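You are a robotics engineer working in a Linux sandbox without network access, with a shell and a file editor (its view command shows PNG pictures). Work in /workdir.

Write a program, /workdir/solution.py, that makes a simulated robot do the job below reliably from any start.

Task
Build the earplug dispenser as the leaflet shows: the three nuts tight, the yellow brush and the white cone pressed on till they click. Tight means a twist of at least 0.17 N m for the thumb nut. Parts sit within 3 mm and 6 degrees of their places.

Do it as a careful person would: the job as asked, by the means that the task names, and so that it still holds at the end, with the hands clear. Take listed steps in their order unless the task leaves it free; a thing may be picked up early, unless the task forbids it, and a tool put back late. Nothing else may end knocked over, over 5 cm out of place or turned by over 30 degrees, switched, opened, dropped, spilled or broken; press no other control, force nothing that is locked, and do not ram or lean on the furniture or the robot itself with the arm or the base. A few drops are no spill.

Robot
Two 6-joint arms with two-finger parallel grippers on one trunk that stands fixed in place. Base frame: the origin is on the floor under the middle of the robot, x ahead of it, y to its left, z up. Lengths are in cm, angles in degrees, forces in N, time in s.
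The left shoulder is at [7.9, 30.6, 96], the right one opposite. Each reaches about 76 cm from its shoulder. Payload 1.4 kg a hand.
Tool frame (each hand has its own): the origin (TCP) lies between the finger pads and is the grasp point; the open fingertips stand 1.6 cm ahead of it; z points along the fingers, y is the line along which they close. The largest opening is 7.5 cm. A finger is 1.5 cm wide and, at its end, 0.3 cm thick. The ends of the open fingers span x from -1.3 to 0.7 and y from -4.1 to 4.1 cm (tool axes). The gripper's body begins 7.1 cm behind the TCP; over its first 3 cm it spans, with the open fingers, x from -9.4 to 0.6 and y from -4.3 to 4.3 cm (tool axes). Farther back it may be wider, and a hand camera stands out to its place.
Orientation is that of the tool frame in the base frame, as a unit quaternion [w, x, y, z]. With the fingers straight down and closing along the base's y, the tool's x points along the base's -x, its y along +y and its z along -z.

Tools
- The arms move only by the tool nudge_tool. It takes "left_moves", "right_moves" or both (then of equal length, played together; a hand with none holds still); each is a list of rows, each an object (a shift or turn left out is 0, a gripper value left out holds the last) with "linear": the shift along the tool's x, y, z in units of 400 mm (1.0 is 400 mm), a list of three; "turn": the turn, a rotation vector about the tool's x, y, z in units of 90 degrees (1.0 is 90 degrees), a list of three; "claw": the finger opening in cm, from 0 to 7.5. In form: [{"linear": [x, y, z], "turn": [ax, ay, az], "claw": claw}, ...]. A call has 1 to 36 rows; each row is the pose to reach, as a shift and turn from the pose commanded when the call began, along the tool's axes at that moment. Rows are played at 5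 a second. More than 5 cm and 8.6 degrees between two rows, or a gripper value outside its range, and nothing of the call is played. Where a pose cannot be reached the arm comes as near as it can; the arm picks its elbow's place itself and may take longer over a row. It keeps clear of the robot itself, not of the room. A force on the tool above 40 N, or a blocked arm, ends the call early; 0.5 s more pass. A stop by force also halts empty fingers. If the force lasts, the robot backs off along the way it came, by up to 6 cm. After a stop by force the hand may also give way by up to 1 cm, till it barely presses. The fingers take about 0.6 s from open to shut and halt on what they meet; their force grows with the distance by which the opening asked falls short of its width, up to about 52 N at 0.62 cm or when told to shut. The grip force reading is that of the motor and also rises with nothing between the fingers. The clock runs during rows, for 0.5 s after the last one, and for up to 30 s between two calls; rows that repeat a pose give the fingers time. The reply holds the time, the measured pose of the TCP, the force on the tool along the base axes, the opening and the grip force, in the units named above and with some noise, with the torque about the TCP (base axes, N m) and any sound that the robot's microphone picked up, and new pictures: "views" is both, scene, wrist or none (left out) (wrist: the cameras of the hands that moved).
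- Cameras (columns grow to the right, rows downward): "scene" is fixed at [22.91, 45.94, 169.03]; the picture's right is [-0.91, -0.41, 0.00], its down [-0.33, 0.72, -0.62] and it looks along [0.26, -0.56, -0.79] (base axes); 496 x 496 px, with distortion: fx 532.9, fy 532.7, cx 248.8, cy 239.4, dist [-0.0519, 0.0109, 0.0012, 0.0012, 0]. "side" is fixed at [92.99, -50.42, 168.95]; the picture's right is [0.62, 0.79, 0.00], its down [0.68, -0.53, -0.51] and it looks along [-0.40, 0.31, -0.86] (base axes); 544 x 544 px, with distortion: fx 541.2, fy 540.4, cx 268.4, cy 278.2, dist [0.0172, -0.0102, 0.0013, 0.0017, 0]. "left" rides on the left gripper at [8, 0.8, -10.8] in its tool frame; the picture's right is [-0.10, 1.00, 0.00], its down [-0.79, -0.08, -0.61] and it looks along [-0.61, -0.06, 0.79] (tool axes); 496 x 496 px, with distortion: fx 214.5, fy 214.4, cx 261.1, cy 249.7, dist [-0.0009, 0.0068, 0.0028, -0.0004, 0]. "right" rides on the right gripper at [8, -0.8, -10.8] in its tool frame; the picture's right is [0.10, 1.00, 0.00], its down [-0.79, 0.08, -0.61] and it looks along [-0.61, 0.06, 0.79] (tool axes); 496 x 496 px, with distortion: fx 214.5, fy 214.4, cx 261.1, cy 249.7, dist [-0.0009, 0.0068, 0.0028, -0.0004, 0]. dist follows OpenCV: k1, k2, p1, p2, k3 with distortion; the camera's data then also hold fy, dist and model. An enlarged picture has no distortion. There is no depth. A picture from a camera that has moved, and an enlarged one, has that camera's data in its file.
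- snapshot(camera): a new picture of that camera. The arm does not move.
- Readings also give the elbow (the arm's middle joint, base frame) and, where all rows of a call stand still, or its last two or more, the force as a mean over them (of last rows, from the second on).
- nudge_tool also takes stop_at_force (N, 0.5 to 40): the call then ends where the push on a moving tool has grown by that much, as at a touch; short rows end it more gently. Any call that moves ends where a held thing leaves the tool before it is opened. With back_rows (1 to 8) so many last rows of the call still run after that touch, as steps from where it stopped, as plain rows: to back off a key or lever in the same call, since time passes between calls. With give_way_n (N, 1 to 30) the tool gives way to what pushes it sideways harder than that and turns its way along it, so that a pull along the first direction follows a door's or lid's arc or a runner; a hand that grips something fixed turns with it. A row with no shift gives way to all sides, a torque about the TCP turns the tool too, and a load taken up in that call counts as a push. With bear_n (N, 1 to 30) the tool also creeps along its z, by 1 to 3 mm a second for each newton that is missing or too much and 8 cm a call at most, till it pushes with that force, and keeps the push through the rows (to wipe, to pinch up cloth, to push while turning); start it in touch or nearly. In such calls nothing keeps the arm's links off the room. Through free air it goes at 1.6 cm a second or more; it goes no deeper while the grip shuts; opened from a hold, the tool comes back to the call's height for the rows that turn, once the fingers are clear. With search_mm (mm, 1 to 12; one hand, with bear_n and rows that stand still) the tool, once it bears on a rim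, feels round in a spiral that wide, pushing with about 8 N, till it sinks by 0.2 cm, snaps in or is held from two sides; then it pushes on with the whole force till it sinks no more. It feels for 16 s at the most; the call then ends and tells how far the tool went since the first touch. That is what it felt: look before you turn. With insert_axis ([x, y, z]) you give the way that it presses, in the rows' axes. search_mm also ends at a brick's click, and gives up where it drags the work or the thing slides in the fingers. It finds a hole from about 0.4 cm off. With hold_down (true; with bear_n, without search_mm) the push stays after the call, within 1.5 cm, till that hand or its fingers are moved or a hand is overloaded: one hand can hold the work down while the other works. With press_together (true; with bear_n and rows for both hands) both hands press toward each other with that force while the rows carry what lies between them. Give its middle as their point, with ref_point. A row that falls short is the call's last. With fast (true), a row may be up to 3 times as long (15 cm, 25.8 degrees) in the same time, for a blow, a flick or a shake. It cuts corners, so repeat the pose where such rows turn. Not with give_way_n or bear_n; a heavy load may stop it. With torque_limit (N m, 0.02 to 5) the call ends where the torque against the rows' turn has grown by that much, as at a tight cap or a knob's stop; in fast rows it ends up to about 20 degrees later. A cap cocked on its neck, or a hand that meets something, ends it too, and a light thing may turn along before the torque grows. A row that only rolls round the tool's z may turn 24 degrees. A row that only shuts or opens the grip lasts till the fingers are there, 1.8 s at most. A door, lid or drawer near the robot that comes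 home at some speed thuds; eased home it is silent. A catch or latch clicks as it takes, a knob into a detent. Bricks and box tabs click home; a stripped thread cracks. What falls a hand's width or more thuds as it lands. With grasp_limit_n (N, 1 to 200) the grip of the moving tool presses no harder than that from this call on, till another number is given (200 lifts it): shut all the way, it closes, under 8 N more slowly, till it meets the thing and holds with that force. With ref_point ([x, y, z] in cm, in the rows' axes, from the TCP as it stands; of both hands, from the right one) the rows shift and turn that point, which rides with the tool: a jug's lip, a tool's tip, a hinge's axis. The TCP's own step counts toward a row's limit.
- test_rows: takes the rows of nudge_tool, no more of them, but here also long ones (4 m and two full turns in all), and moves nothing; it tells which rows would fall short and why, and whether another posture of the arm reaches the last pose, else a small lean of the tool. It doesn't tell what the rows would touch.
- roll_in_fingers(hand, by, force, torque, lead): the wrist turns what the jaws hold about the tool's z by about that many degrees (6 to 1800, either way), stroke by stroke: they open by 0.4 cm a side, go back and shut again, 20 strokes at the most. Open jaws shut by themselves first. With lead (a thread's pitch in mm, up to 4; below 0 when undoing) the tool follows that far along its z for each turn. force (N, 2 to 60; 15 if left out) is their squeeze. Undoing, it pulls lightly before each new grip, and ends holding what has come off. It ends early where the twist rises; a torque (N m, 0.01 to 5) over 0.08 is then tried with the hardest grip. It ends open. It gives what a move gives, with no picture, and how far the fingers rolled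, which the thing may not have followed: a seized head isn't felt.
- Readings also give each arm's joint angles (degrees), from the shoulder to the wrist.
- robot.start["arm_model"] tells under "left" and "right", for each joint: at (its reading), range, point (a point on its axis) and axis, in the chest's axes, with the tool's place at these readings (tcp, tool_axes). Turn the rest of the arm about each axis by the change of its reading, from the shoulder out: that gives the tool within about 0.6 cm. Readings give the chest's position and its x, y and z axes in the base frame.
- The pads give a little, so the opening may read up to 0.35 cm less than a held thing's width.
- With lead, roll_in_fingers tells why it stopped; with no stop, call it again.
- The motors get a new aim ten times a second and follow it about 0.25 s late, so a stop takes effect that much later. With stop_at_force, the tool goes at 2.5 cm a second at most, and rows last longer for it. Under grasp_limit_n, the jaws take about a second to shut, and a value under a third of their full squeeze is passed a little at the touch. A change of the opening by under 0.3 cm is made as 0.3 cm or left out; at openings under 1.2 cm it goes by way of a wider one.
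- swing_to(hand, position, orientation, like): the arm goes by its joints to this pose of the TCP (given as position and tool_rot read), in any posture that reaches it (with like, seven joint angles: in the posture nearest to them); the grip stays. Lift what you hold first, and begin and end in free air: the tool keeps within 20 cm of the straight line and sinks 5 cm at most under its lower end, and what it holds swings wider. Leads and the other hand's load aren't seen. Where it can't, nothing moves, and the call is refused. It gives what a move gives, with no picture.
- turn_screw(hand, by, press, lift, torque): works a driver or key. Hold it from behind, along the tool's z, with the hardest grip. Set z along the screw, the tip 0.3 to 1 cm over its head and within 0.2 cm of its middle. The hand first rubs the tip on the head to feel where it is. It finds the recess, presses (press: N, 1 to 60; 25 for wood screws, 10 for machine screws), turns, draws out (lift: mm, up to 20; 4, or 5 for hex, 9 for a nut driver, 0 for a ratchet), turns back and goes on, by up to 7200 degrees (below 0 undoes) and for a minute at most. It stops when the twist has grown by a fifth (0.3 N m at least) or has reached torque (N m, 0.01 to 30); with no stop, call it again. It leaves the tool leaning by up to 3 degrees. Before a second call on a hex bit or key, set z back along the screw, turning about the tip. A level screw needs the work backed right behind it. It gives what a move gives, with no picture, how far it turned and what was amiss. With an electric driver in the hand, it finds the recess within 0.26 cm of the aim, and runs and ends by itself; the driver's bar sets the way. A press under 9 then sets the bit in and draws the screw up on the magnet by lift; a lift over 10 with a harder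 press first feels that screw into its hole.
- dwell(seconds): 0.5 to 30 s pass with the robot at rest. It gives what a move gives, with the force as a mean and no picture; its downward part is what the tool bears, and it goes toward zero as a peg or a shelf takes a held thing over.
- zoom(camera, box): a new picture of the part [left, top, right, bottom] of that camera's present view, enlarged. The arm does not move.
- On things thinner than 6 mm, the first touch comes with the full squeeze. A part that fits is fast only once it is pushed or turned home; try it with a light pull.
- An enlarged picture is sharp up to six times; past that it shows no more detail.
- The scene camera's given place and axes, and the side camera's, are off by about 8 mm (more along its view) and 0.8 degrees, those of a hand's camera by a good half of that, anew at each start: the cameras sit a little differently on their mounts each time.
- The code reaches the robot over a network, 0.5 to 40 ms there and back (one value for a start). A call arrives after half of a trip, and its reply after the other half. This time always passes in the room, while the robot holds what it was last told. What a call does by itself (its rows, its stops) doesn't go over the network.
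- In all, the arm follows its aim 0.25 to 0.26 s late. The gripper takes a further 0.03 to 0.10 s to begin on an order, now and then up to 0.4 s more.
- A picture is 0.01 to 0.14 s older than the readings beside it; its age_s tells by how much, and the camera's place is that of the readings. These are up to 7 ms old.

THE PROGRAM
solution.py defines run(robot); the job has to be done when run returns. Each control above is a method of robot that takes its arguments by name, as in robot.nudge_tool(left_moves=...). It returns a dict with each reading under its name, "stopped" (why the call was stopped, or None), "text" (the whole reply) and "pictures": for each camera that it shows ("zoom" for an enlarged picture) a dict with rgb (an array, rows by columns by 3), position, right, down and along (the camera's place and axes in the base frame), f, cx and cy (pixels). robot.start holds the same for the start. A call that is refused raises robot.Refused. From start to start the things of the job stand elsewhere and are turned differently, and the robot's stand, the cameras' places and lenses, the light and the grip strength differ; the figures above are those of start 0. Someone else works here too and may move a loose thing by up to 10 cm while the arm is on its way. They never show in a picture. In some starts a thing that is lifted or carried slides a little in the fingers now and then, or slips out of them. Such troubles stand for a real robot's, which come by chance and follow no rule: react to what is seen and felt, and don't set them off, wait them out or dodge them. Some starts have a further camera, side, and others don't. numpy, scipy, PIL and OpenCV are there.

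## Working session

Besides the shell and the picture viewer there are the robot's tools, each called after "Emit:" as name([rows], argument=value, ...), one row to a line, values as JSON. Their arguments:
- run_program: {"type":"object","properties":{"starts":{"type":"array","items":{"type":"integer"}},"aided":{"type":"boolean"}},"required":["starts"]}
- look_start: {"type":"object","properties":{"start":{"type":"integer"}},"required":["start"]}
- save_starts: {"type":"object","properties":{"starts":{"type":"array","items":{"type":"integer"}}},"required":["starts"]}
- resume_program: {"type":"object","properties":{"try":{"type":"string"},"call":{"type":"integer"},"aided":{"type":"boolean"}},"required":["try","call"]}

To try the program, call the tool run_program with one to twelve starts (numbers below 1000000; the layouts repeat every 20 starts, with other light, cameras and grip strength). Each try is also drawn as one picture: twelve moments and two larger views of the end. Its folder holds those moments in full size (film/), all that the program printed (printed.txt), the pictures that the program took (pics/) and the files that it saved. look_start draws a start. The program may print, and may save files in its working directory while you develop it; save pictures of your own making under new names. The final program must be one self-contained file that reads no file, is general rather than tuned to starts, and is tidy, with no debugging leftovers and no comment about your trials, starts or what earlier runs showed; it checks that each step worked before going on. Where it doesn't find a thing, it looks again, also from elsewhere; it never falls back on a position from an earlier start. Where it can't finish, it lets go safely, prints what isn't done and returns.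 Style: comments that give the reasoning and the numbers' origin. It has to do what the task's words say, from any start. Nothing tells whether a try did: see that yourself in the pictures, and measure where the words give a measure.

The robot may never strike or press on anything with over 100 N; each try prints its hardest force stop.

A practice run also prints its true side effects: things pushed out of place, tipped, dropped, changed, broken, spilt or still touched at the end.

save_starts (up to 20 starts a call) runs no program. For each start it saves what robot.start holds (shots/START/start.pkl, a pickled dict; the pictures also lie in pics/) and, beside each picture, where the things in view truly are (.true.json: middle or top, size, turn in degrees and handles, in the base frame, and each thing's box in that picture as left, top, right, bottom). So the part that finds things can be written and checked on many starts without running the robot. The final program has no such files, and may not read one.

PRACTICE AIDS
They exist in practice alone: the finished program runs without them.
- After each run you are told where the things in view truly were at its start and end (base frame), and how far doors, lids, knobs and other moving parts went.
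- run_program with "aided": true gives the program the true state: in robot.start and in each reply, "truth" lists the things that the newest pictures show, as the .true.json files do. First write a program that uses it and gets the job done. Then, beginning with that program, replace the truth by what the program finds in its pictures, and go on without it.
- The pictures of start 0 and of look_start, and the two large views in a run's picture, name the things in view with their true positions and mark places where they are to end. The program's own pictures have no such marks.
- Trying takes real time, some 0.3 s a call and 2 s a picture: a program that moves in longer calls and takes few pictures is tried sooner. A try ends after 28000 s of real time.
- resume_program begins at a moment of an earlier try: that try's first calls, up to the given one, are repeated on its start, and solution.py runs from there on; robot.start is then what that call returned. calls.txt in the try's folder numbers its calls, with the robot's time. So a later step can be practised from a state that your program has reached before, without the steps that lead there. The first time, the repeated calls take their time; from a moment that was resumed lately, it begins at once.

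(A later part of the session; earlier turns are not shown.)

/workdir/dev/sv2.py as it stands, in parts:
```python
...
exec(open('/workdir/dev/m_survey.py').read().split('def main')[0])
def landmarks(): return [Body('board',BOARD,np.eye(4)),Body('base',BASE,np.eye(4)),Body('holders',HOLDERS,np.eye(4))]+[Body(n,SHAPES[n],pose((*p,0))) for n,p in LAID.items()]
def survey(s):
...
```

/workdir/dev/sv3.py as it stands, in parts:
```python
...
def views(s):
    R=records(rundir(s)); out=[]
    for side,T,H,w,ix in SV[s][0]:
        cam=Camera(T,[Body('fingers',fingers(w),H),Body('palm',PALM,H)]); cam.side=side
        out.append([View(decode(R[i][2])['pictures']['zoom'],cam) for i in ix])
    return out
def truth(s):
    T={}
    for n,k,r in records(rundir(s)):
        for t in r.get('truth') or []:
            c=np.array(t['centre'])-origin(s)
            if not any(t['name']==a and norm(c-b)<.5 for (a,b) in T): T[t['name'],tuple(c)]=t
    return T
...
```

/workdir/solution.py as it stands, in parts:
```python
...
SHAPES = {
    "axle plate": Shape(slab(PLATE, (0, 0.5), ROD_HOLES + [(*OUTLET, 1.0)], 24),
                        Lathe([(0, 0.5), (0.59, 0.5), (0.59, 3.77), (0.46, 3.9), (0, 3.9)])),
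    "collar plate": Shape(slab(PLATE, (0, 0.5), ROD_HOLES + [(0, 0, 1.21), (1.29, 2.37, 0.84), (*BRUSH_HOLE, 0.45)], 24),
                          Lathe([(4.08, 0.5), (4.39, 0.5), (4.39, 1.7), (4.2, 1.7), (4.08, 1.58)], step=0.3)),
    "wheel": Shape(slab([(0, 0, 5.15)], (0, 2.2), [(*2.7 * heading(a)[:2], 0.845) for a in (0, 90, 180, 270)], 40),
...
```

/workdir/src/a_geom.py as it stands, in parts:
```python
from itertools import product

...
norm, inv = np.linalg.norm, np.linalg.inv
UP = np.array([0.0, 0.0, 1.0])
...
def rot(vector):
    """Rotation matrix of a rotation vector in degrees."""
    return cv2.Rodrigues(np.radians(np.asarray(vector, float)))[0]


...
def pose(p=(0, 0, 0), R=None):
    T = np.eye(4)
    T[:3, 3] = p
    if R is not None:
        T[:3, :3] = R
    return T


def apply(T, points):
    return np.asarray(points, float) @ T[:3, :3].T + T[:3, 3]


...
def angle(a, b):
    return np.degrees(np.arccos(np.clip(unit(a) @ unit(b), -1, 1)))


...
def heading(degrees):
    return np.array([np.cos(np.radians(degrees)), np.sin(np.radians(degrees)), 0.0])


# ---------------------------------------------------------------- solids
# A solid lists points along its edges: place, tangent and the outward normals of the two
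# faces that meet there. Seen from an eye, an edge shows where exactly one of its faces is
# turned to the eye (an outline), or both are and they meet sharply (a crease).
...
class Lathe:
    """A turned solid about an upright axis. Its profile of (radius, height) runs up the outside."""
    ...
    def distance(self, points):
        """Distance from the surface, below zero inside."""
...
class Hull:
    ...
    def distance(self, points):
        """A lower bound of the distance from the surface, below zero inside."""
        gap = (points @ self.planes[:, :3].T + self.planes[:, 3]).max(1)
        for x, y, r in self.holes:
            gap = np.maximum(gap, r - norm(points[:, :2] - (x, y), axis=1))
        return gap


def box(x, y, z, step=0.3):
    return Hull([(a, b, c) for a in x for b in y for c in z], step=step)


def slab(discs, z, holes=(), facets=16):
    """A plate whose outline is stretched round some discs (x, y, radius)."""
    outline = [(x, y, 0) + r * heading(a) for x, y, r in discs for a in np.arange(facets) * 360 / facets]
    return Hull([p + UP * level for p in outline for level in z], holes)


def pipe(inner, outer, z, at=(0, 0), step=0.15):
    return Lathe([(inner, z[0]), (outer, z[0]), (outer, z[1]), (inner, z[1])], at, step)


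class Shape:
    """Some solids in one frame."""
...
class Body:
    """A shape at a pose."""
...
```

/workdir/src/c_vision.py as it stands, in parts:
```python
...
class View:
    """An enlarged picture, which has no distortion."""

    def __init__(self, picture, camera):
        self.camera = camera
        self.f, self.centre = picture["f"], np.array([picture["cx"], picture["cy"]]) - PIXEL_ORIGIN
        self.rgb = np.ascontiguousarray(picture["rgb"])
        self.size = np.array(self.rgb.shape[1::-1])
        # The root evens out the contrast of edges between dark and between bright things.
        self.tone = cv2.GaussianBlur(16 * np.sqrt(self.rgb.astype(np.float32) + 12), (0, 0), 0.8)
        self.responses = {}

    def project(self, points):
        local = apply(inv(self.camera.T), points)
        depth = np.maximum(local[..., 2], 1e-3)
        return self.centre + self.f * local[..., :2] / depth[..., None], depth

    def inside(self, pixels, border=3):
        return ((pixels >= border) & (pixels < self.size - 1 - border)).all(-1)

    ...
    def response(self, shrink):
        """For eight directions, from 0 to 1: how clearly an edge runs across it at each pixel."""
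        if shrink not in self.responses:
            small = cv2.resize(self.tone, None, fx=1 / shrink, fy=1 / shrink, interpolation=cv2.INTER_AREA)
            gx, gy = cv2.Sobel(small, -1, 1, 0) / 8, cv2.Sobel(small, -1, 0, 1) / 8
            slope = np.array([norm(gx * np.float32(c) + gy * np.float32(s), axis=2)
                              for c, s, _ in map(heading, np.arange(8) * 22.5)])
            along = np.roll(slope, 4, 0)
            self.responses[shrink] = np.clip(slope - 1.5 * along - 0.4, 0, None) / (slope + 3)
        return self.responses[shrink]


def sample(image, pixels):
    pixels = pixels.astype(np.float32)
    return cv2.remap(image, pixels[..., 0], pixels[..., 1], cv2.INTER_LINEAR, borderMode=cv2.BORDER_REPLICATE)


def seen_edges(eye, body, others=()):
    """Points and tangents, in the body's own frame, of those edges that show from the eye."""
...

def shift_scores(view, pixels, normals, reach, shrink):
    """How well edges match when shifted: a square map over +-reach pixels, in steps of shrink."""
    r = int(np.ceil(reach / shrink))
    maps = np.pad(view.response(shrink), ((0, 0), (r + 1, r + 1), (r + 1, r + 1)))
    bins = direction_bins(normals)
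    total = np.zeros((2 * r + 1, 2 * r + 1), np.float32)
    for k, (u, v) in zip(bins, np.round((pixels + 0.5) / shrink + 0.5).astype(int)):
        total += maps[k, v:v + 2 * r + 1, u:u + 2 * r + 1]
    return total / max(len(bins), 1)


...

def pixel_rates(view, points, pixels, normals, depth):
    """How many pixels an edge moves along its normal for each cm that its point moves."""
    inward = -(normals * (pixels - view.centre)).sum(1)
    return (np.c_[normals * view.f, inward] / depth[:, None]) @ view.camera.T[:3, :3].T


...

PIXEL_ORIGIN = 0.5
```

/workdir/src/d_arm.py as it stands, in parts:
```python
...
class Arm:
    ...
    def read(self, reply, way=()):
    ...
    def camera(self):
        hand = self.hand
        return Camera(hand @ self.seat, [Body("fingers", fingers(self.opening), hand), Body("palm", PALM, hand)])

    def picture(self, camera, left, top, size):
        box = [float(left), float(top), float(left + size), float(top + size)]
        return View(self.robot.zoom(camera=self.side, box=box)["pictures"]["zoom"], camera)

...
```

View /tmp/a.png

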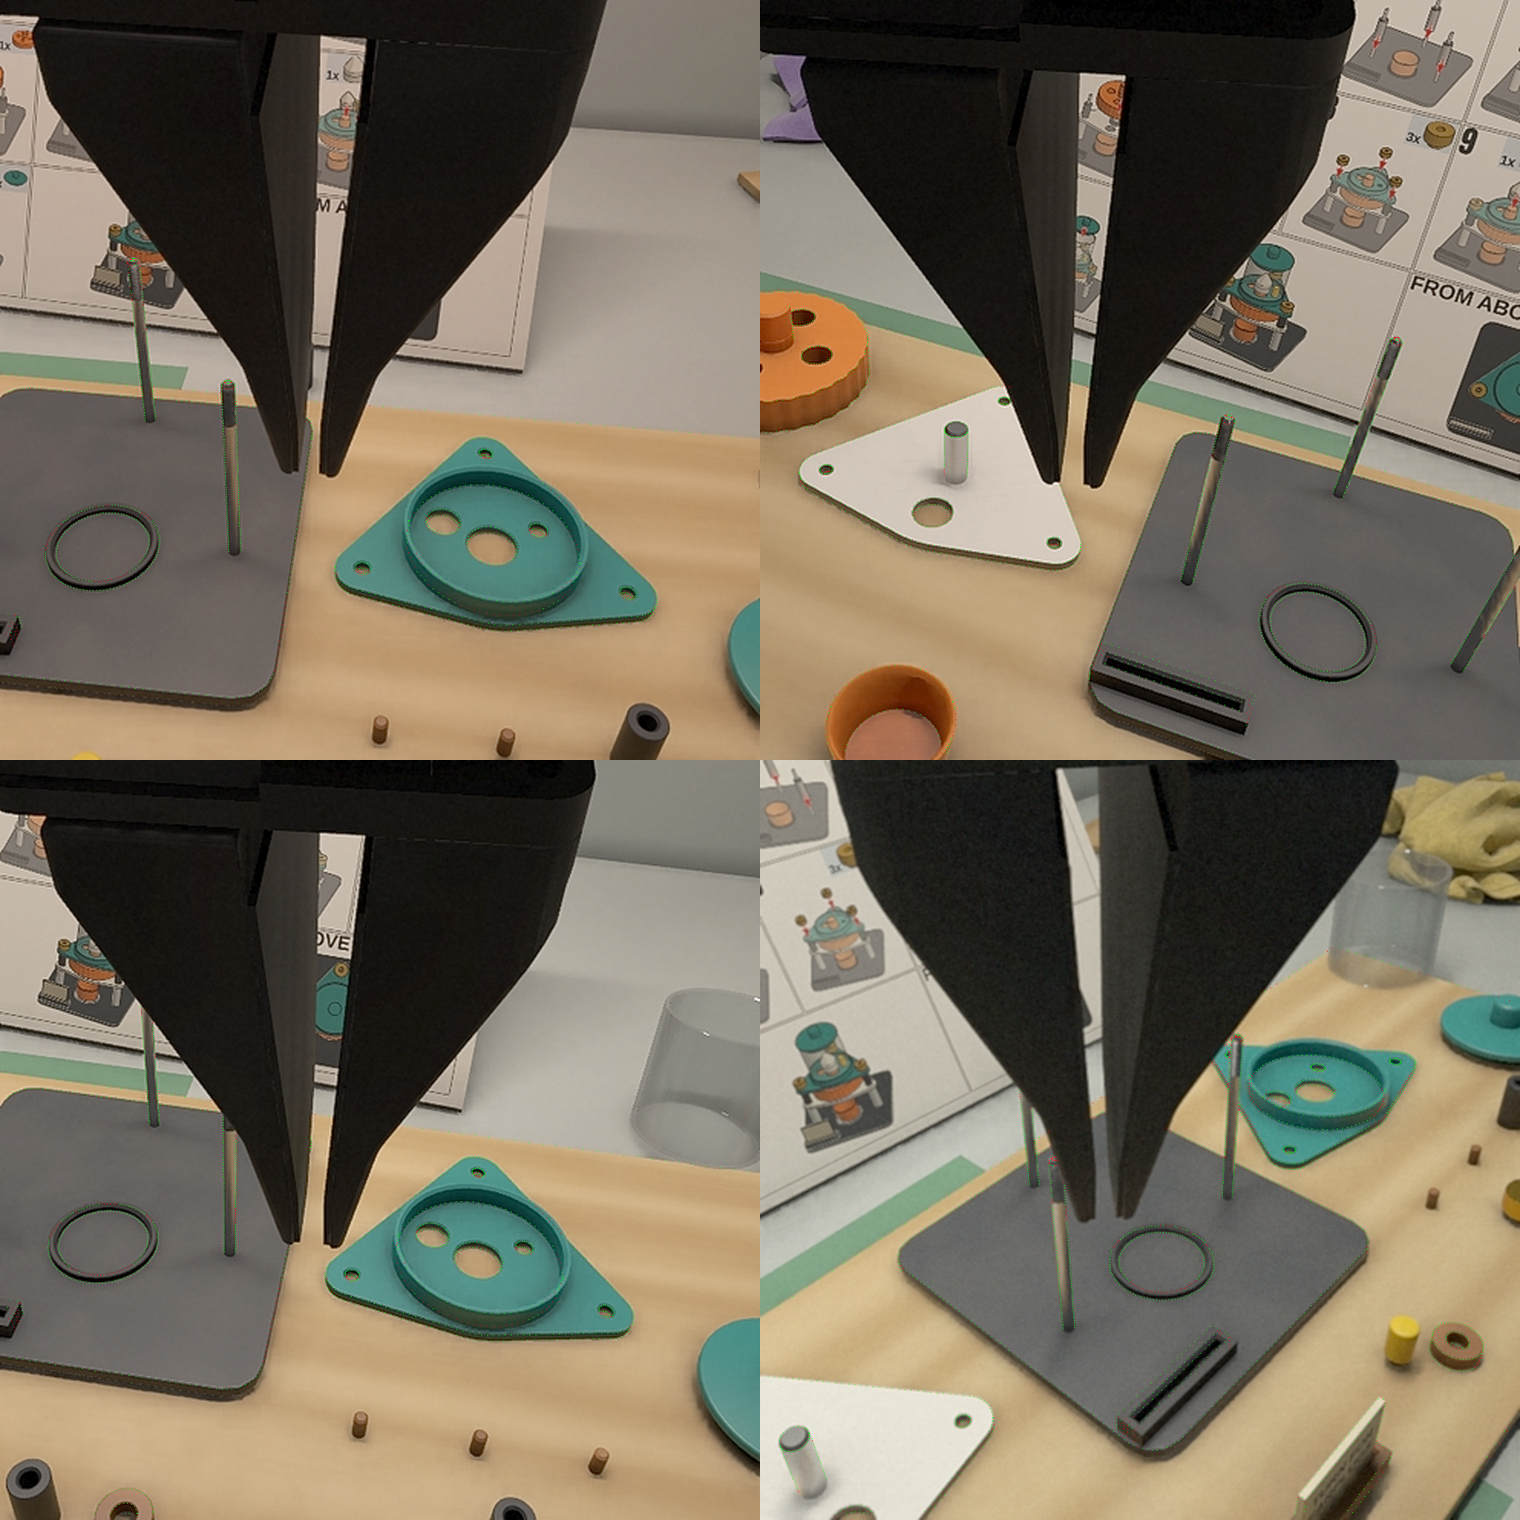

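```bash
cd /workdir; cat > src/b_parts.py <<'E'


# ---------------------------------------------------------------- the kit
# Sizes (cm) were fitted to enlarged pictures. The world frame has its origin on the board's
# top, under the axle of the finished dispenser; x points to the leaflet and z up. A part's own
# frame has its origin under its axis, and stands as the part does in the dispenser.

TABLE = -1.1
BOARD_X, BOARD_Y = (-19.48, 10.42), (-37.95, 37.95)
BASE_X, BASE_Y = (-9.9, 8.5), (-8.97, 8.97)
RODS = [(6.6, 0.0), (-2.2, 6.2), (-2.2, -6.2)]
BASE_TOP, ROD_TOP = 0.8, 11.08
OUTLET, SLOT, BRUSH_HOLE = (-2.7, 0.0), (-8.1, 5.5), (1.29, -2.37)
PLATE = [(x, y, 1.3) for x, y in RODS] + [(-2.6, 0, 2.16)]
ROD_HOLES = [(x, y, 0.355) for x, y in RODS]

BOARD = Shape(box(BOARD_X, BOARD_Y, (-0.82, 0), 0.8))
BASE = Shape(slab([(x, y, 1.57) for x in (-8.33, 6.93) for y in (-7.4, 7.4)], (0, BASE_TOP)),
             *[Lathe([(0, BASE_TOP), (0.28, BASE_TOP), (0.28, ROD_TOP - 0.1), (0.18, ROD_TOP), (0, ROD_TOP)], at)
               for at in RODS],
             pipe(2.15, 2.45, (BASE_TOP, 1.1), OUTLET, 0.3),
             box((-8.65, -7.55), (2.2, 8.8), (BASE_TOP, 1.8)))
HOLDERS = Shape(box((-16.7, -15.3), (2.2, 8.8), (0, 0.9)), pipe(0.5, 1.09, (0, 0.8), (-16, -5)))
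PEGS = Shape(pipe(0, 1.0, (0, 0.8), (-7, 32.5)), pipe(0, 0.52, (0.8, 1.25), (-7, 32.5)),
             *[pipe(0, 0.26, (0, 1.0), at) for y in (0, 1, 2) for at in ((-10.5, -13.5 - 5 * y), (-15.5, 23 + 5.5 * y))])


def bush(bore, outer, height):
    """A sleeve with a chamfer at both ends of its bore."""
    return Shape(Lathe([(bore, 0.1), (bore + 0.1, 0), (outer, 0), (outer, height), (bore + 0.1, height), (bore, height - 0.1)]))


class Kind:
    """A sort of part.

    colour: bounds on brightness, redness and yellowness (see View.tint).
    rests: the tilts at which it can lie on level ground.
    spins: after how many degrees about its axis it looks the same (0: it is round)."""

    def __init__(self, name, shape, colour, rests, spins=0, count=1):
        self.name, self.shape, self.rests, self.spins, self.count = name, shape, rests, spins, count
        self.colour = np.array(colour, float)
        self.height = shape.points[:, 2].max()
        self.middle = UP * self.height / 2
        self.radius = norm(shape.points[:, :2], axis=1).max()
        self.size = norm(shape.points - self.middle, axis=1).max()
        self.corners = spaced(shape.points[ConvexHull(shape.points).vertices], 32)


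ANY, DARK, PALE = [(-9, 9)] * 3, [(-9, -0.7), (-0.35, 0.1), (-0.6, -0.1)], [(-0.7, 0.9), (-0.3, 0), (-0.55, -0.15)]
YELLOW, ORANGE = [(-1.6, 0.9), (-0.25, 0.25), (0.2, 9)], [(-1.6, 0.3), (0.3, 9), (0.1, 9)]
TEAL = [(-1.3, 0.3), (-9, -0.6), (-0.7, 0)]

CUP = Kind("cup", Shape(Lathe([(0, 0), (2.02, 0), (2.4, 2.6), (2.22, 2.6), (1.85, 0.25), (0, 0.25)], step=0.25)),
           ORANGE, (0, 82, 180))
LONG = Kind("long sleeve", bush(0.35, 0.8, 4.5), ANY, (0, 90), count=3)
AXLE = Kind("axle plate", Shape(slab(PLATE, (0, 0.5), ROD_HOLES + [(*OUTLET, 1.0)], 24),
                                Lathe([(0, 0.5), (0.59, 0.5), (0.59, 3.77), (0.46, 3.9), (0, 3.9)])), PALE, (0,), 360)
SHORT = Kind("short sleeve", bush(0.35, 0.8, 3.0), DARK, (0, 90), count=3)
RING = Kind("glide ring", bush(0.66, 1.3, 0.6), DARK, (0,))
WHEEL = Kind("wheel", Shape(slab([(0, 0, 5.15)], (0, 2.2), [(*2.7 * heading(a)[:2], 0.84) for a in (0, 90, 180, 270)], 40),
                            Lathe([(0, 2.2), (1.095, 2.2), (1.095, 4.66), (0.95, 4.8), (0, 4.8)])), ORANGE, (0,), 90)
COLLAR = Kind("collar plate",
              Shape(slab(PLATE, (0, 0.5), ROD_HOLES + [(0, 0, 1.21), (1.29, 2.37, 0.84), (*BRUSH_HOLE, 0.45)], 24),
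                    Lathe([(4.08, 0.5), (4.39, 0.5), (4.39, 1.7), (4.2, 1.7), (4.08, 1.58)], step=0.3)), TEAL, (0,), 360)
NUT = Kind("thumb nut", Shape(Lathe([(0.3, 0), (0.7, 0), (0.7, 0.6), (1.2, 0.6), (1.2, 1.6), (0.3, 1.6)])),
           YELLOW, (0, 50, 90, 180), count=3)
CONE = Kind("cone", Shape(Lathe([(0, 1.0), (1.12, 1.0), (1.12, 0.1), (1.22, 0), (1.5, 0), (1.5, 1.6), (0.4, 3.3), (0, 3.3)])),
            PALE, (0, 90, 118))
BRUSH = Kind("brush", Shape(Lathe([(0, 0), (0.3, 0), (0.4, 0.1), (0.4, 0.5), (0.65, 0.5), (0.65, 2.3), (0, 2.3)])),
             YELLOW, (0, 90, 180))
CARD = Kind("card", Shape(box((-0.15, 0.15), (-2.8, 2.8), (0, 4.2))), ANY, (0,), 180)
TUBE = Kind("tube", Shape(pipe(3.8, 4.0, (0, 8), step=0.3), clear=True), ANY, (0,))
LID = Kind("lid", Shape(Lathe([(0, 0), (3.6, 0), (3.6, 0.8), (4.2, 0.8), (4.2, 1.2), (1, 1.4), (1, 3), (0, 3)], step=0.25)),
           TEAL, (0, 155))
KINDS = [CUP, LONG, AXLE, SHORT, RING, WHEEL, COLLAR, NUT, CONE, BRUSH, CARD, TUBE, LID]

# The big parts have their own places on the board. They help to tell the board from afar.
LAID = {AXLE: (0, 19, 0), COLLAR: (0, -18.5, 0), WHEEL: (4, 32, 0), CUP: (-14.5, 15, 0), CARD: (-16, 5.5, 0),
        RING: (-7, 32.5, 0.8)}
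COLOURS = {"board": (215, 165, 100), "base": (95, 85, 85), "axle plate": (250, 235, 215), "wheel": (215, 100, 25),
           "collar plate": (35, 130, 120), "cup": (200, 100, 35)}


class Part(Body):
    def __init__(self, kind, T):
        super().__init__(kind.name, kind.shape, T)
        self.kind = kind

    @property
    def middle(self):
        return apply(self.T, self.kind.middle)


def within(points, xs, ys, margin=0.0):
    x, y = points[..., 0], points[..., 1]
    return (x > xs[0] - margin) & (x < xs[1] + margin) & (y > ys[0] - margin) & (y < ys[1] + margin)


def ground(points):
    """The height of the table, the board or the base under these points."""
    return np.where(within(points, BASE_X, BASE_Y), BASE_TOP, np.where(within(points, BOARD_X, BOARD_Y), 0, TABLE))
E
python - <<'E'
s=open('/workdir/src/a_geom.py').read()
s=s.replace('''

# ---------------------------------------------------------------- solids''','''

def poses(places, rotations):
    """Many poses at once."""
    T = np.zeros(np.broadcast_shapes(np.shape(places)[:-1], np.shape(rotations)[:-2]) + (4, 4))
    T[..., :3, :3], T[..., :3, 3], T[..., 3, 3] = rotations, places, 1
    return T


def spaced(points, count):
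    """So many of the points, as far apart as they come."""
    chosen, gap = [0], np.inf
    while len(chosen) < count:
        gap = np.minimum(gap, norm(points - points[chosen[-1]], axis=1))
        chosen.append(gap.argmax())
    return points[chosen]


# ---------------------------------------------------------------- solids''').replace('from itertools import product','from functools import lru_cache\nfrom itertools import product')
open('/workdir/src/a_geom.py','w').write(s)
s=open('/workdir/src/c_vision.py').read()
s=s.replace('''    def __init__(self, picture, camera):
        self.camera = camera
        self.f, self.centre = picture["f"], np.array([picture["cx"], picture["cy"]]) - PIXEL_ORIGIN
''','''    def __init__(self, picture, camera):
        self.camera = camera
        self.f, self.centre = picture["f"], np.array([picture["cx"], picture["cy"]]) - 0.5
''').replace('''

PIXEL_ORIGIN = 0.5
''','')
a=s.index('def shift_scores'); b=s.index('def pixel_rates'); s=s[:a]+s[b:]
s=s.replace('''def sample(image''','''def stitched(tiles):
    """One view made of overlapping tiles from one camera."""
    f = tiles[0].f
    centre = np.max([tile.centre * f / tile.f for tile in tiles], 0) - 3
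    size = tuple(np.max([centre + (tile.size - tile.centre) * f / tile.f for tile in tiles], 0).astype(int) - 3)
    total = 0
    for tile in tiles:
        ramp = np.minimum(np.arange(tile.size[0]), np.arange(tile.size[0])[::-1]).clip(0.1, 60)
        weighted = (np.dstack([tile.rgb, np.ones(tile.size)]) * np.outer(ramp, ramp)[..., None]).astype(np.float32)
        total = total + cv2.warpAffine(weighted, np.c_[np.eye(2) * f / tile.f, centre - tile.centre * f / tile.f], size)
    rgb = np.round(total[..., :3] / (total[..., 3:] + 1e-9)).astype(np.uint8)
    return View({"rgb": rgb, "f": f, "cx": centre[0] + 0.5, "cy": centre[1] + 0.5}, tiles[0].camera)


def sample(image''')
open('/workdir/src/c_vision.py','w').write(s)
s=open('/workdir/src/e_find.py').read().replace('ground','plane')
s+='''

# ---------------------------------------------------------------- finding loose parts
# Very many poses are scored at once against all views: by edges where the part would have
# them, and by its colour. The best are shaken, scored again and at last fitted.

_heights = np.linspace(-1, 1, 160)
SIGHTS = np.array([heading(137.508 * k) * np.sqrt(1 - z * z) + UP * z for k, z in enumerate(_heights)], np.float32)
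SEARCHED_X, SEARCHED_Y = (-25, 18), (-54, 54)


@lru_cache(None)
def templates(kind):
    """About the part's middle: points and tangents of its edges as seen along each of SIGHTS; points inside it."""
    rng, count = np.random.default_rng(0), 48 if kind.size < 3 else 96
    edges = [seen_edges(kind.middle + 40 * sight, Part(kind, np.eye(4))) for sight in SIGHTS]
    edges = np.array([rows[np.linspace(0, len(rows) - 1, count).astype(int)] for rows in edges])
    inner = rng.uniform(kind.shape.points.min(0), kind.shape.points.max(0), (2000, 3))
    inner = inner[kind.shape.distance(inner) < -0.07][:12]
    return [a.astype(np.float32) for a in (edges[:, :, 0] - kind.middle, edges[:, :, 1], inner - kind.middle)]


def tints(view):
    """Brightness, redness and yellowness of each pixel, as logarithms against the board's wood."""
    r, g, b = np.log(cv2.resize(view.rgb, None, fx=0.5, fy=0.5, interpolation=cv2.INTER_AREA) + np.float32(6)).transpose(2, 0, 1)
    tint = np.dstack([g, r - g, g - b])
    wood = np.array([(x, y, 0) for x in (-18.5, -16, -13.5, -11.5, 9.5) for y in range(-36, 37, 2)], float)
    pixels = view.project(wood)[0]
    u, v = (pixels[view.inside(pixels)] / 2).astype(int).T
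    return tint - np.median(tint[v, u], 0) if len(u) > 10 else None


def lookup(image, pixels, *layer):
    return image[(*layer, pixels[..., 1].astype(int).clip(0, image.shape[-2] - 1),
                  pixels[..., 0].astype(int).clip(0, image.shape[-1] - 1))]


class Hunt:
    """The search for one kind of part in some views."""

    def __init__(self, kind, views, known):
        self.kind, self.views, self.known = kind, views, known
        self.colour, self.open = {}, {}
        for view in views:
            tint = tints(view)
            beyond = np.maximum(kind.colour[:, 0] - tint, tint - kind.colour[:, 1]).clip(0) / (0.25, 0.08, 0.15)
            self.colour[view] = np.exp(-(beyond ** 2).sum(2))
            self.open[view] = np.zeros(view.size[::-1] // 8, np.uint8)
            self.open[view][2:-2, 2:-2] = 1
            for body in view.camera.blockers:
                for solid in body.shape.solids:
                    pixels, depth = view.project(apply(body.T, solid.table[:, 0]))
                    if (depth > 1).any():
                        cv2.fillConvexPoly(self.open[view], cv2.convexHull((pixels[depth > 1] / 8).astype(np.int32)), 0)

    def resting(self, places, rotations):
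        """The places, raised or lowered till the part touches the ground."""
        corners = (self.kind.corners - self.kind.middle) @ rotations.transpose(0, 2, 1)
        return np.c_[places[:, :2], (ground(corners + places[:, None]) - corners[..., 2]).max(1)]

    def score(self, places, rotations, slack):
        """From 0 to 1: how well edges, which may be off by slack cm, and colour bear each pose out."""
        points, tangents, inner = templates(self.kind)
        sums = np.zeros((3, len(places)))
        for view in self.views:
            pixels, depth = view.project(places)
            seen = np.flatnonzero(lookup(self.open[view], pixels / 8))
            back = inv(view.camera.T)
            f, centre = np.float32(view.f), (view.centre + 0.5).astype(np.float32)
            shrink = int(np.clip(round(slack * view.f / 35), 1, 12))
            maps = view.smoothed(shrink)
            for some in np.array_split(seen, len(seen) // 2000 + 1):
                p = apply(back, places[some]).astype(np.float32)[:, None]
                R = (back[:3, :3] @ rotations[some]).astype(np.float32)
                sight = ((p @ R)[:, 0] @ SIGHTS.T).argmin(1)
                R = np.ascontiguousarray(R.transpose(0, 2, 1))
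                X, t, Y = points[sight] @ R + p, tangents[sight] @ R, inner @ R + p
                X = X[..., :2] / X[..., 2:]
                run = t[..., :2] - X * t[..., 2:]
                bins = (np.arctan2(run[..., 0], -run[..., 1]) * np.float32(8 / np.pi) + np.float32(8.5)).astype(int) & 7
                weight = 35 / norm(p[:, 0], axis=1)
                sums[0, some] += weight * lookup(maps, (centre + f * X) / shrink, bins).mean(1)
                sums[1, some] += weight * lookup(self.colour[view], (centre + f * Y[..., :2] / Y[..., 2:]) / 2).mean(1)
                sums[2, some] += weight
        edges, colour = sums[:2] / (sums[2] + 0.25)
        return edges * np.minimum(0.3 + 1.2 * colour, 1)

    def guesses(self, step):
        """Poses in which the part could lie, wherever the views show edges and its colour."""
        kind = self.kind
        cells = np.stack(np.meshgrid(np.arange(*SEARCHED_X, step), np.arange(*SEARCHED_Y, step), 0), -1).reshape(-1, 3)
        spins = np.arange(0, max(kind.spins, 1), 8)
        leans = [t for t in (12, 30, 70) if t < 20 or kind.size < 2]
        for tilt in (*kind.rests, *leans):
            count = max(1, int(2 * np.pi * kind.size * np.sin(np.radians(tilt)) / (1.6 * step)))
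            rotations = np.array([rot(tilt * heading(360 * k / count)) @ rot(UP * spin) for k in range(count) for spin in spins])
            spots = cells
            if tilt in leans:  # it can only lean on the board's edge
                spots = cells[within(cells, BOARD_X, BOARD_Y, kind.size) & ~within(cells, BOARD_X, BOARD_Y)]
            low = ((kind.corners - kind.middle) @ rotations[0].T)[:, 2].min()
            spots = spots + UP * (ground(spots) - low)[:, None]
            sums = np.zeros((3, len(spots)))
            for view in self.views:
                pixels = view.project(spots)[0]
                busy = cv2.blur(view.response(4).max(0), (int(kind.size * view.f / 60) | 1,) * 2)
                colour = cv2.blur(self.colour[view], (int(kind.radius * view.f / 60) | 1,) * 2)
                sums += lookup(self.open[view], pixels / 8) * np.array(
                    [lookup(busy, pixels / 4) > 0.03, lookup(colour, pixels / 2), np.ones(len(spots))])
            spots = spots[(sums[0] > 0.6 * sums[2]) & (sums[1] > 0.3 * sums[2])]
            for body in self.known:
                spots = spots[body.distance(spots) > (0.25 if body.name != "pegs" else -1)]
            rotations = np.tile(rotations, (len(spots), 1, 1))
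            yield self.resting(np.repeat(spots, count * len(spins), 0), rotations), rotations

    def best(self, count):
        """So many of the likeliest poses, with their scores."""
        kind, rng, seeds = self.kind, np.random.default_rng(0), []
        step = 0.2 + 0.07 * kind.size
        for places, rotations in self.guesses(step):
            scores = self.score(places, rotations, 0.7 * step)
            for _ in range(min(count + 3, len(scores))):
                k = scores.argmax()
                seeds.append((places[k], rotations[k]))
                scores[norm(places - places[k], axis=1) < 0.8 * kind.radius] = 0
        if not seeds:
            return []
        places, rotations = map(np.array, zip(*seeds))
        for shake in (0.8, 0.6, 0.45, 0.3, 0.2, 0.15):
            noise = rng.normal(size=(len(seeds), 150, 6)) * shake * step * (np.arange(150) > 0)[:, None]
            noise = noise.reshape(-1, 6)
            rotations = Rotation.from_rotvec(noise[:, 3:] / kind.size).as_matrix() @ np.repeat(rotations, 150, 0)
            places = np.repeat(places, 150, 0) + 0.7 * noise[:, :3]
            floor = self.resting(places, rotations)[:, 2]
            places[:, 2] = places[:, 2].clip(floor - 0.3, floor + 1)
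            scores = self.score(places, rotations, max(0.7 * shake * step, 0.08)).reshape(-1, 150)
            keep = scores.argmax(1) + 150 * np.arange(len(seeds))
            places, rotations = places[keep], rotations[keep]
        return [(s, Part(kind, pose(p - R @ kind.middle, R))) for s, p, R in zip(scores.max(1), places, rotations)]


def overlap(a, b):
    return b.distance(apply(a.T, templates(a.kind)[2] + a.kind.middle)).min() < 0 or norm(a.middle - b.middle) < 1.3


def find_parts(kinds, views, known):
    """The likeliest parts of these kinds (a kind is listed once for each that is wanted)."""
    offers = [offer for kind in dict.fromkeys(kinds) for offer in Hunt(kind, views, known).best(kinds.count(kind))]
    found = []
    for score, part in sorted(offers, key=lambda offer: -offer[0]):
        if not any(overlap(part, other) or overlap(other, part) for _, other in found):
            found.append((score, part))
    return found
'''
open('/workdir/src/e_find.py','w').write(s)
s=open('/workdir/src/c_vision.py').read()
s=s.replace('''        return self.responses[shrink]
''','''        return self.responses[shrink]

    def smoothed(self, shrink):
        if -shrink not in self.responses:
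            self.responses[-shrink] = np.array([cv2.GaussianBlur(m, (0, 0), 0.6) for m in self.response(shrink)])
        return self.responses[-shrink]
''',1)
open('/workdir/src/c_vision.py','w').write(s)
s=open('/workdir/dev/sv2.py').read().replace("[Body(n,SHAPES[n],pose((*p,0))) for n,p in LAID.items()]","[Part(k,pose(p)) for k,p in LAID.items()]"); open('/workdir/dev/sv2.py','w').write(s)
E
cat > dev/t_hunt.py <<'E'
from sv3 import *
NAME={'hopper tube':'tube','hopper lid':'lid'}
def one(s):
    V=[stitched(v[1:]) for v in views(s)]; B=landmarks(); t=time.time(); K=[LONG,SHORT,NUT,CONE,BRUSH,TUBE,LID]
    F=find_parts([k for k in K for i in range(k.count)],V,B); T=truth(s); o=f'{s} {time.time()-t:.0f}s'
    for k in K:
        o+=' |'+k.name[:2]+k.name[-1]
        for i,(sc,p) in enumerate([x for x in F if x[1].kind is k][:k.count+1]):
            e=[norm(p.middle-c) for (n,c) in T if NAME.get(n,n)==k.name]; tl=angle(p.T[:3,2],UP)
            o+=(' (%.2f)'%sc if i==k.count else ' %.2f'%sc+('' if e and min(e)<.35 else '@%.0f,%.0f,t%.0f'%(*p.middle[:2],tl)))
    print(o,flush=True); return [(sc,p.name,p.T) for sc,p in F]
if __name__=='__main__':
    from multiprocessing import Pool
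    with Pool(2) as p: pickle.dump(p.map(one,[int(a) for a in sys.argv[1:]] or range(20),1),open('hunt.pkl','wb'))
E
cd dev; time timeout 550 python t_hunt.py 2>&1 | tail -30
```

```text
0 40s |loe 0.46 0.38@-10,5,t87 0.36 (0.35) |she 0.62 0.60 0.52 (0.29) |tht 0.55@-16,-23,t4 0.51 0.47 (0.22) |coe 0.46@-14,-43,t126 (0.44) |brh 0.49@-12,-14,t1 |tue 0.27 (0.21) |lid 0.53 (0.41)
2 40s |loe 0.49 0.48@-22,-6,t80 0.43 (0.39) |she 0.59 0.58 0.23@-7,32,t102 (0.20) |tht 0.54@-16,-24,t3 0.53 0.41 (0.26) |coe 0.48@-13,4,t121 (0.47) |brh 0.49@-17,-17,t1 (0.27) |tue 0.37 (0.22) |lid 0.49 (0.40)
3 39s |loe 0.46 0.39@14,1,t93 0.37 (0.35) |she 0.62 0.60 0.55 (0.25) |tht 0.53 0.53@-16,-24,t5 0.29@8,-54,t32 (0.28) |coe 0.44@-23,-37,t82 (0.43) |brh 0.48@-14,-17,t1 (0.11) |tue 0.28 (0.20) |lid 0.45 (0.38)
4 39s |loe 0.46 0.45 0.38@-10,5,t90 (0.38) |she 0.59 0.58 0.54 (0.25) |tht 0.53@-16,-24,t2 0.51 0.49 (0.31) |coe 0.46@-13,4,t121 (0.46) |brh 0.44@-20,-17,t3 |tue 0.31 (0.19) |lid 0.54 (0.40)
5 37s |loe 0.43 0.41 0.33@-10,5,t93 (0.32) |she 0.55 0.54 0.48 (0.23) |tht 0.52@-16,-23,t5 0.49 0.47 |coe 0.47@-21,-9,t113 (0.46) |brh 0.45@-13,-2,t9 |tue 0.31 (0.15) |lid 0.46 (0.41)
6 33s |loe 0.42 0.39@-22,-18,t85 0.36 (0.33) |she 0.56 0.55 0.36@-21,-17,t72 (0.26) |tht 0.50@-16,-24,t2 0.48 0.42 |coe 0.43@-22,-41,t126 (0.40) |brh 0.44@-14,-3,t1 |tue 0.30 (0.15) |lid 0.51 (0.41)
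7 36s |loe 0.46 0.42@-10,5,t82 0.30@-21,7,t24 |she 0.61 0.60 0.58 (0.18) |tht 0.54@-16,-24,t2 0.46 0.30@9,-55,t22 (0.24) |coe 0.46@-22,19,t108 (0.45) |brh 0.45@14,-11,t4 (0.40) |tue 0.34 (0.22) |lid 0.54 (0.40)
9 34s |loe 0.47 0.42 0.42@14,-9,t102 (0.38) |she 0.60 0.57 0.47 (0.29) |tht 0.52 0.51@-16,-24,t2 0.50 (0.28) |coe 0.33@-13,5,t122 (0.32) |brh 0.48@-18,-12,t1 |tue 0.39 (0.22) |lid 0.54 (0.42)
10 37s |loe 0.36 0.34 0.32@-21,29,t12 (0.32) |she 0.60 0.56 0.52 (0.31) |tht 0.52@-15,-24,t2 0.49 0.46 (0.28) |coe 0.47@-11,5,t120 (0.45) |brh 0.39@-15,-3,t8 |tue 0.26 (0.22) |lid 0.52 (0.39)
11 38s |loe 0.48 0.45 0.39@-10,4,t90 (0.38) |she 0.61 0.57 0.53 (0.21) |tht 0.53 0.52@-16,-24,t1 0.44 (0.24) |coe 0.51@-13,3,t122 (0.47) |brh 0.38@-23,-20,t95 |tue 0.30 (0.14) |lid 0.48 (0.40)
12 39s |loe 0.43 0.41@-10,5,t88 0.31@-21,19,t22 (0.31) |she 0.63 0.62 0.56 (0.25) |tht 0.51 0.48@-16,-23,t2 0.44 (0.28) |coe 0.48@-18,-43,t124 (0.44) |brh 0.43@13,-16,t4 |tue 0.33 (0.17) |lid 0.46 (0.42)
13 40s |loe 0.45 0.39@18,-19,t96 0.36 (0.34) |she 0.58 0.57 0.56 (0.24) |tht 0.51@-18,-24,t1 0.49 0.40 (0.26) |coe 0.44@-23,34,t82 (0.44) |brh 0.44@-18,-20,t3 (0.11) |tue 0.27 (0.24) |lid 0.51 (0.39)
14 42s |loe 0.43@16,9,t83 0.41 0.39 (0.38) |she 0.56 0.56 0.56 (0.29) |tht 0.53 0.50@-16,-23,t5 0.23@9,-54,t30 |coe 0.46@-23,28,t82 (0.46) |brh 0.45@-12,-2,t1 (0.42) |tue 0.31 (0.14) |lid 0.46 (0.38)
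16 39s |loe 0.41@15,-20,t92 0.37@-10,5,t84 0.36@-21,4,t82 (0.36) |she 0.57 0.53 0.52 (0.26) |tht 0.50@-16,-24,t1 0.46 0.44 (0.26) |coe 0.49@-23,-2,t80 (0.47) |brh 0.47@-15,-20,t2 |tue 0.29 (0.17) |lid 0.52 (0.40)
17 39s |loe 0.48 0.44 0.38@15,-8,t96 (0.35) |she 0.55 0.52 0.47 (0.25) |tht 0.52 0.52@-16,-23,t2 0.34@-21,1,t71 (0.30) |coe 0.43@-21,-12,t109 (0.43) |brh 0.45@-21,-19,t1 (0.31) |tue 0.31@15,-8,t33 (0.31) |lid 0.47 (0.39)
18 35s |loe 0.38 0.35@15,-6,t88 0.33@12,4,t94 (0.29) |she 0.56 0.54 0.46@13,-8,t0 (0.44) |tht 0.52 0.50@-16,-24,t4 0.45 (0.31) |coe 0.42@-22,44,t92 (0.39) |brh 0.45@-14,-20,t3 (0.08) |tue 0.33@12,-36,t11 (0.24) |lid 0.53 (0.41)
19 38s |loe 0.44 0.36@-10,6,t76 0.29@12,15,t87 (0.28) |she 0.54 0.54 0.51 (0.26) |tht 0.51@-16,-23,t1 0.50 0.42 |coe 0.46@-23,25,t79 (0.41) |brh 0.47@-18,-10,t1 (0.28) |tue 0.25 (0.18) |lid 0.52 (0.39)
real	9m10.017s
user	6m44.906s
sys	0m30.595s
```

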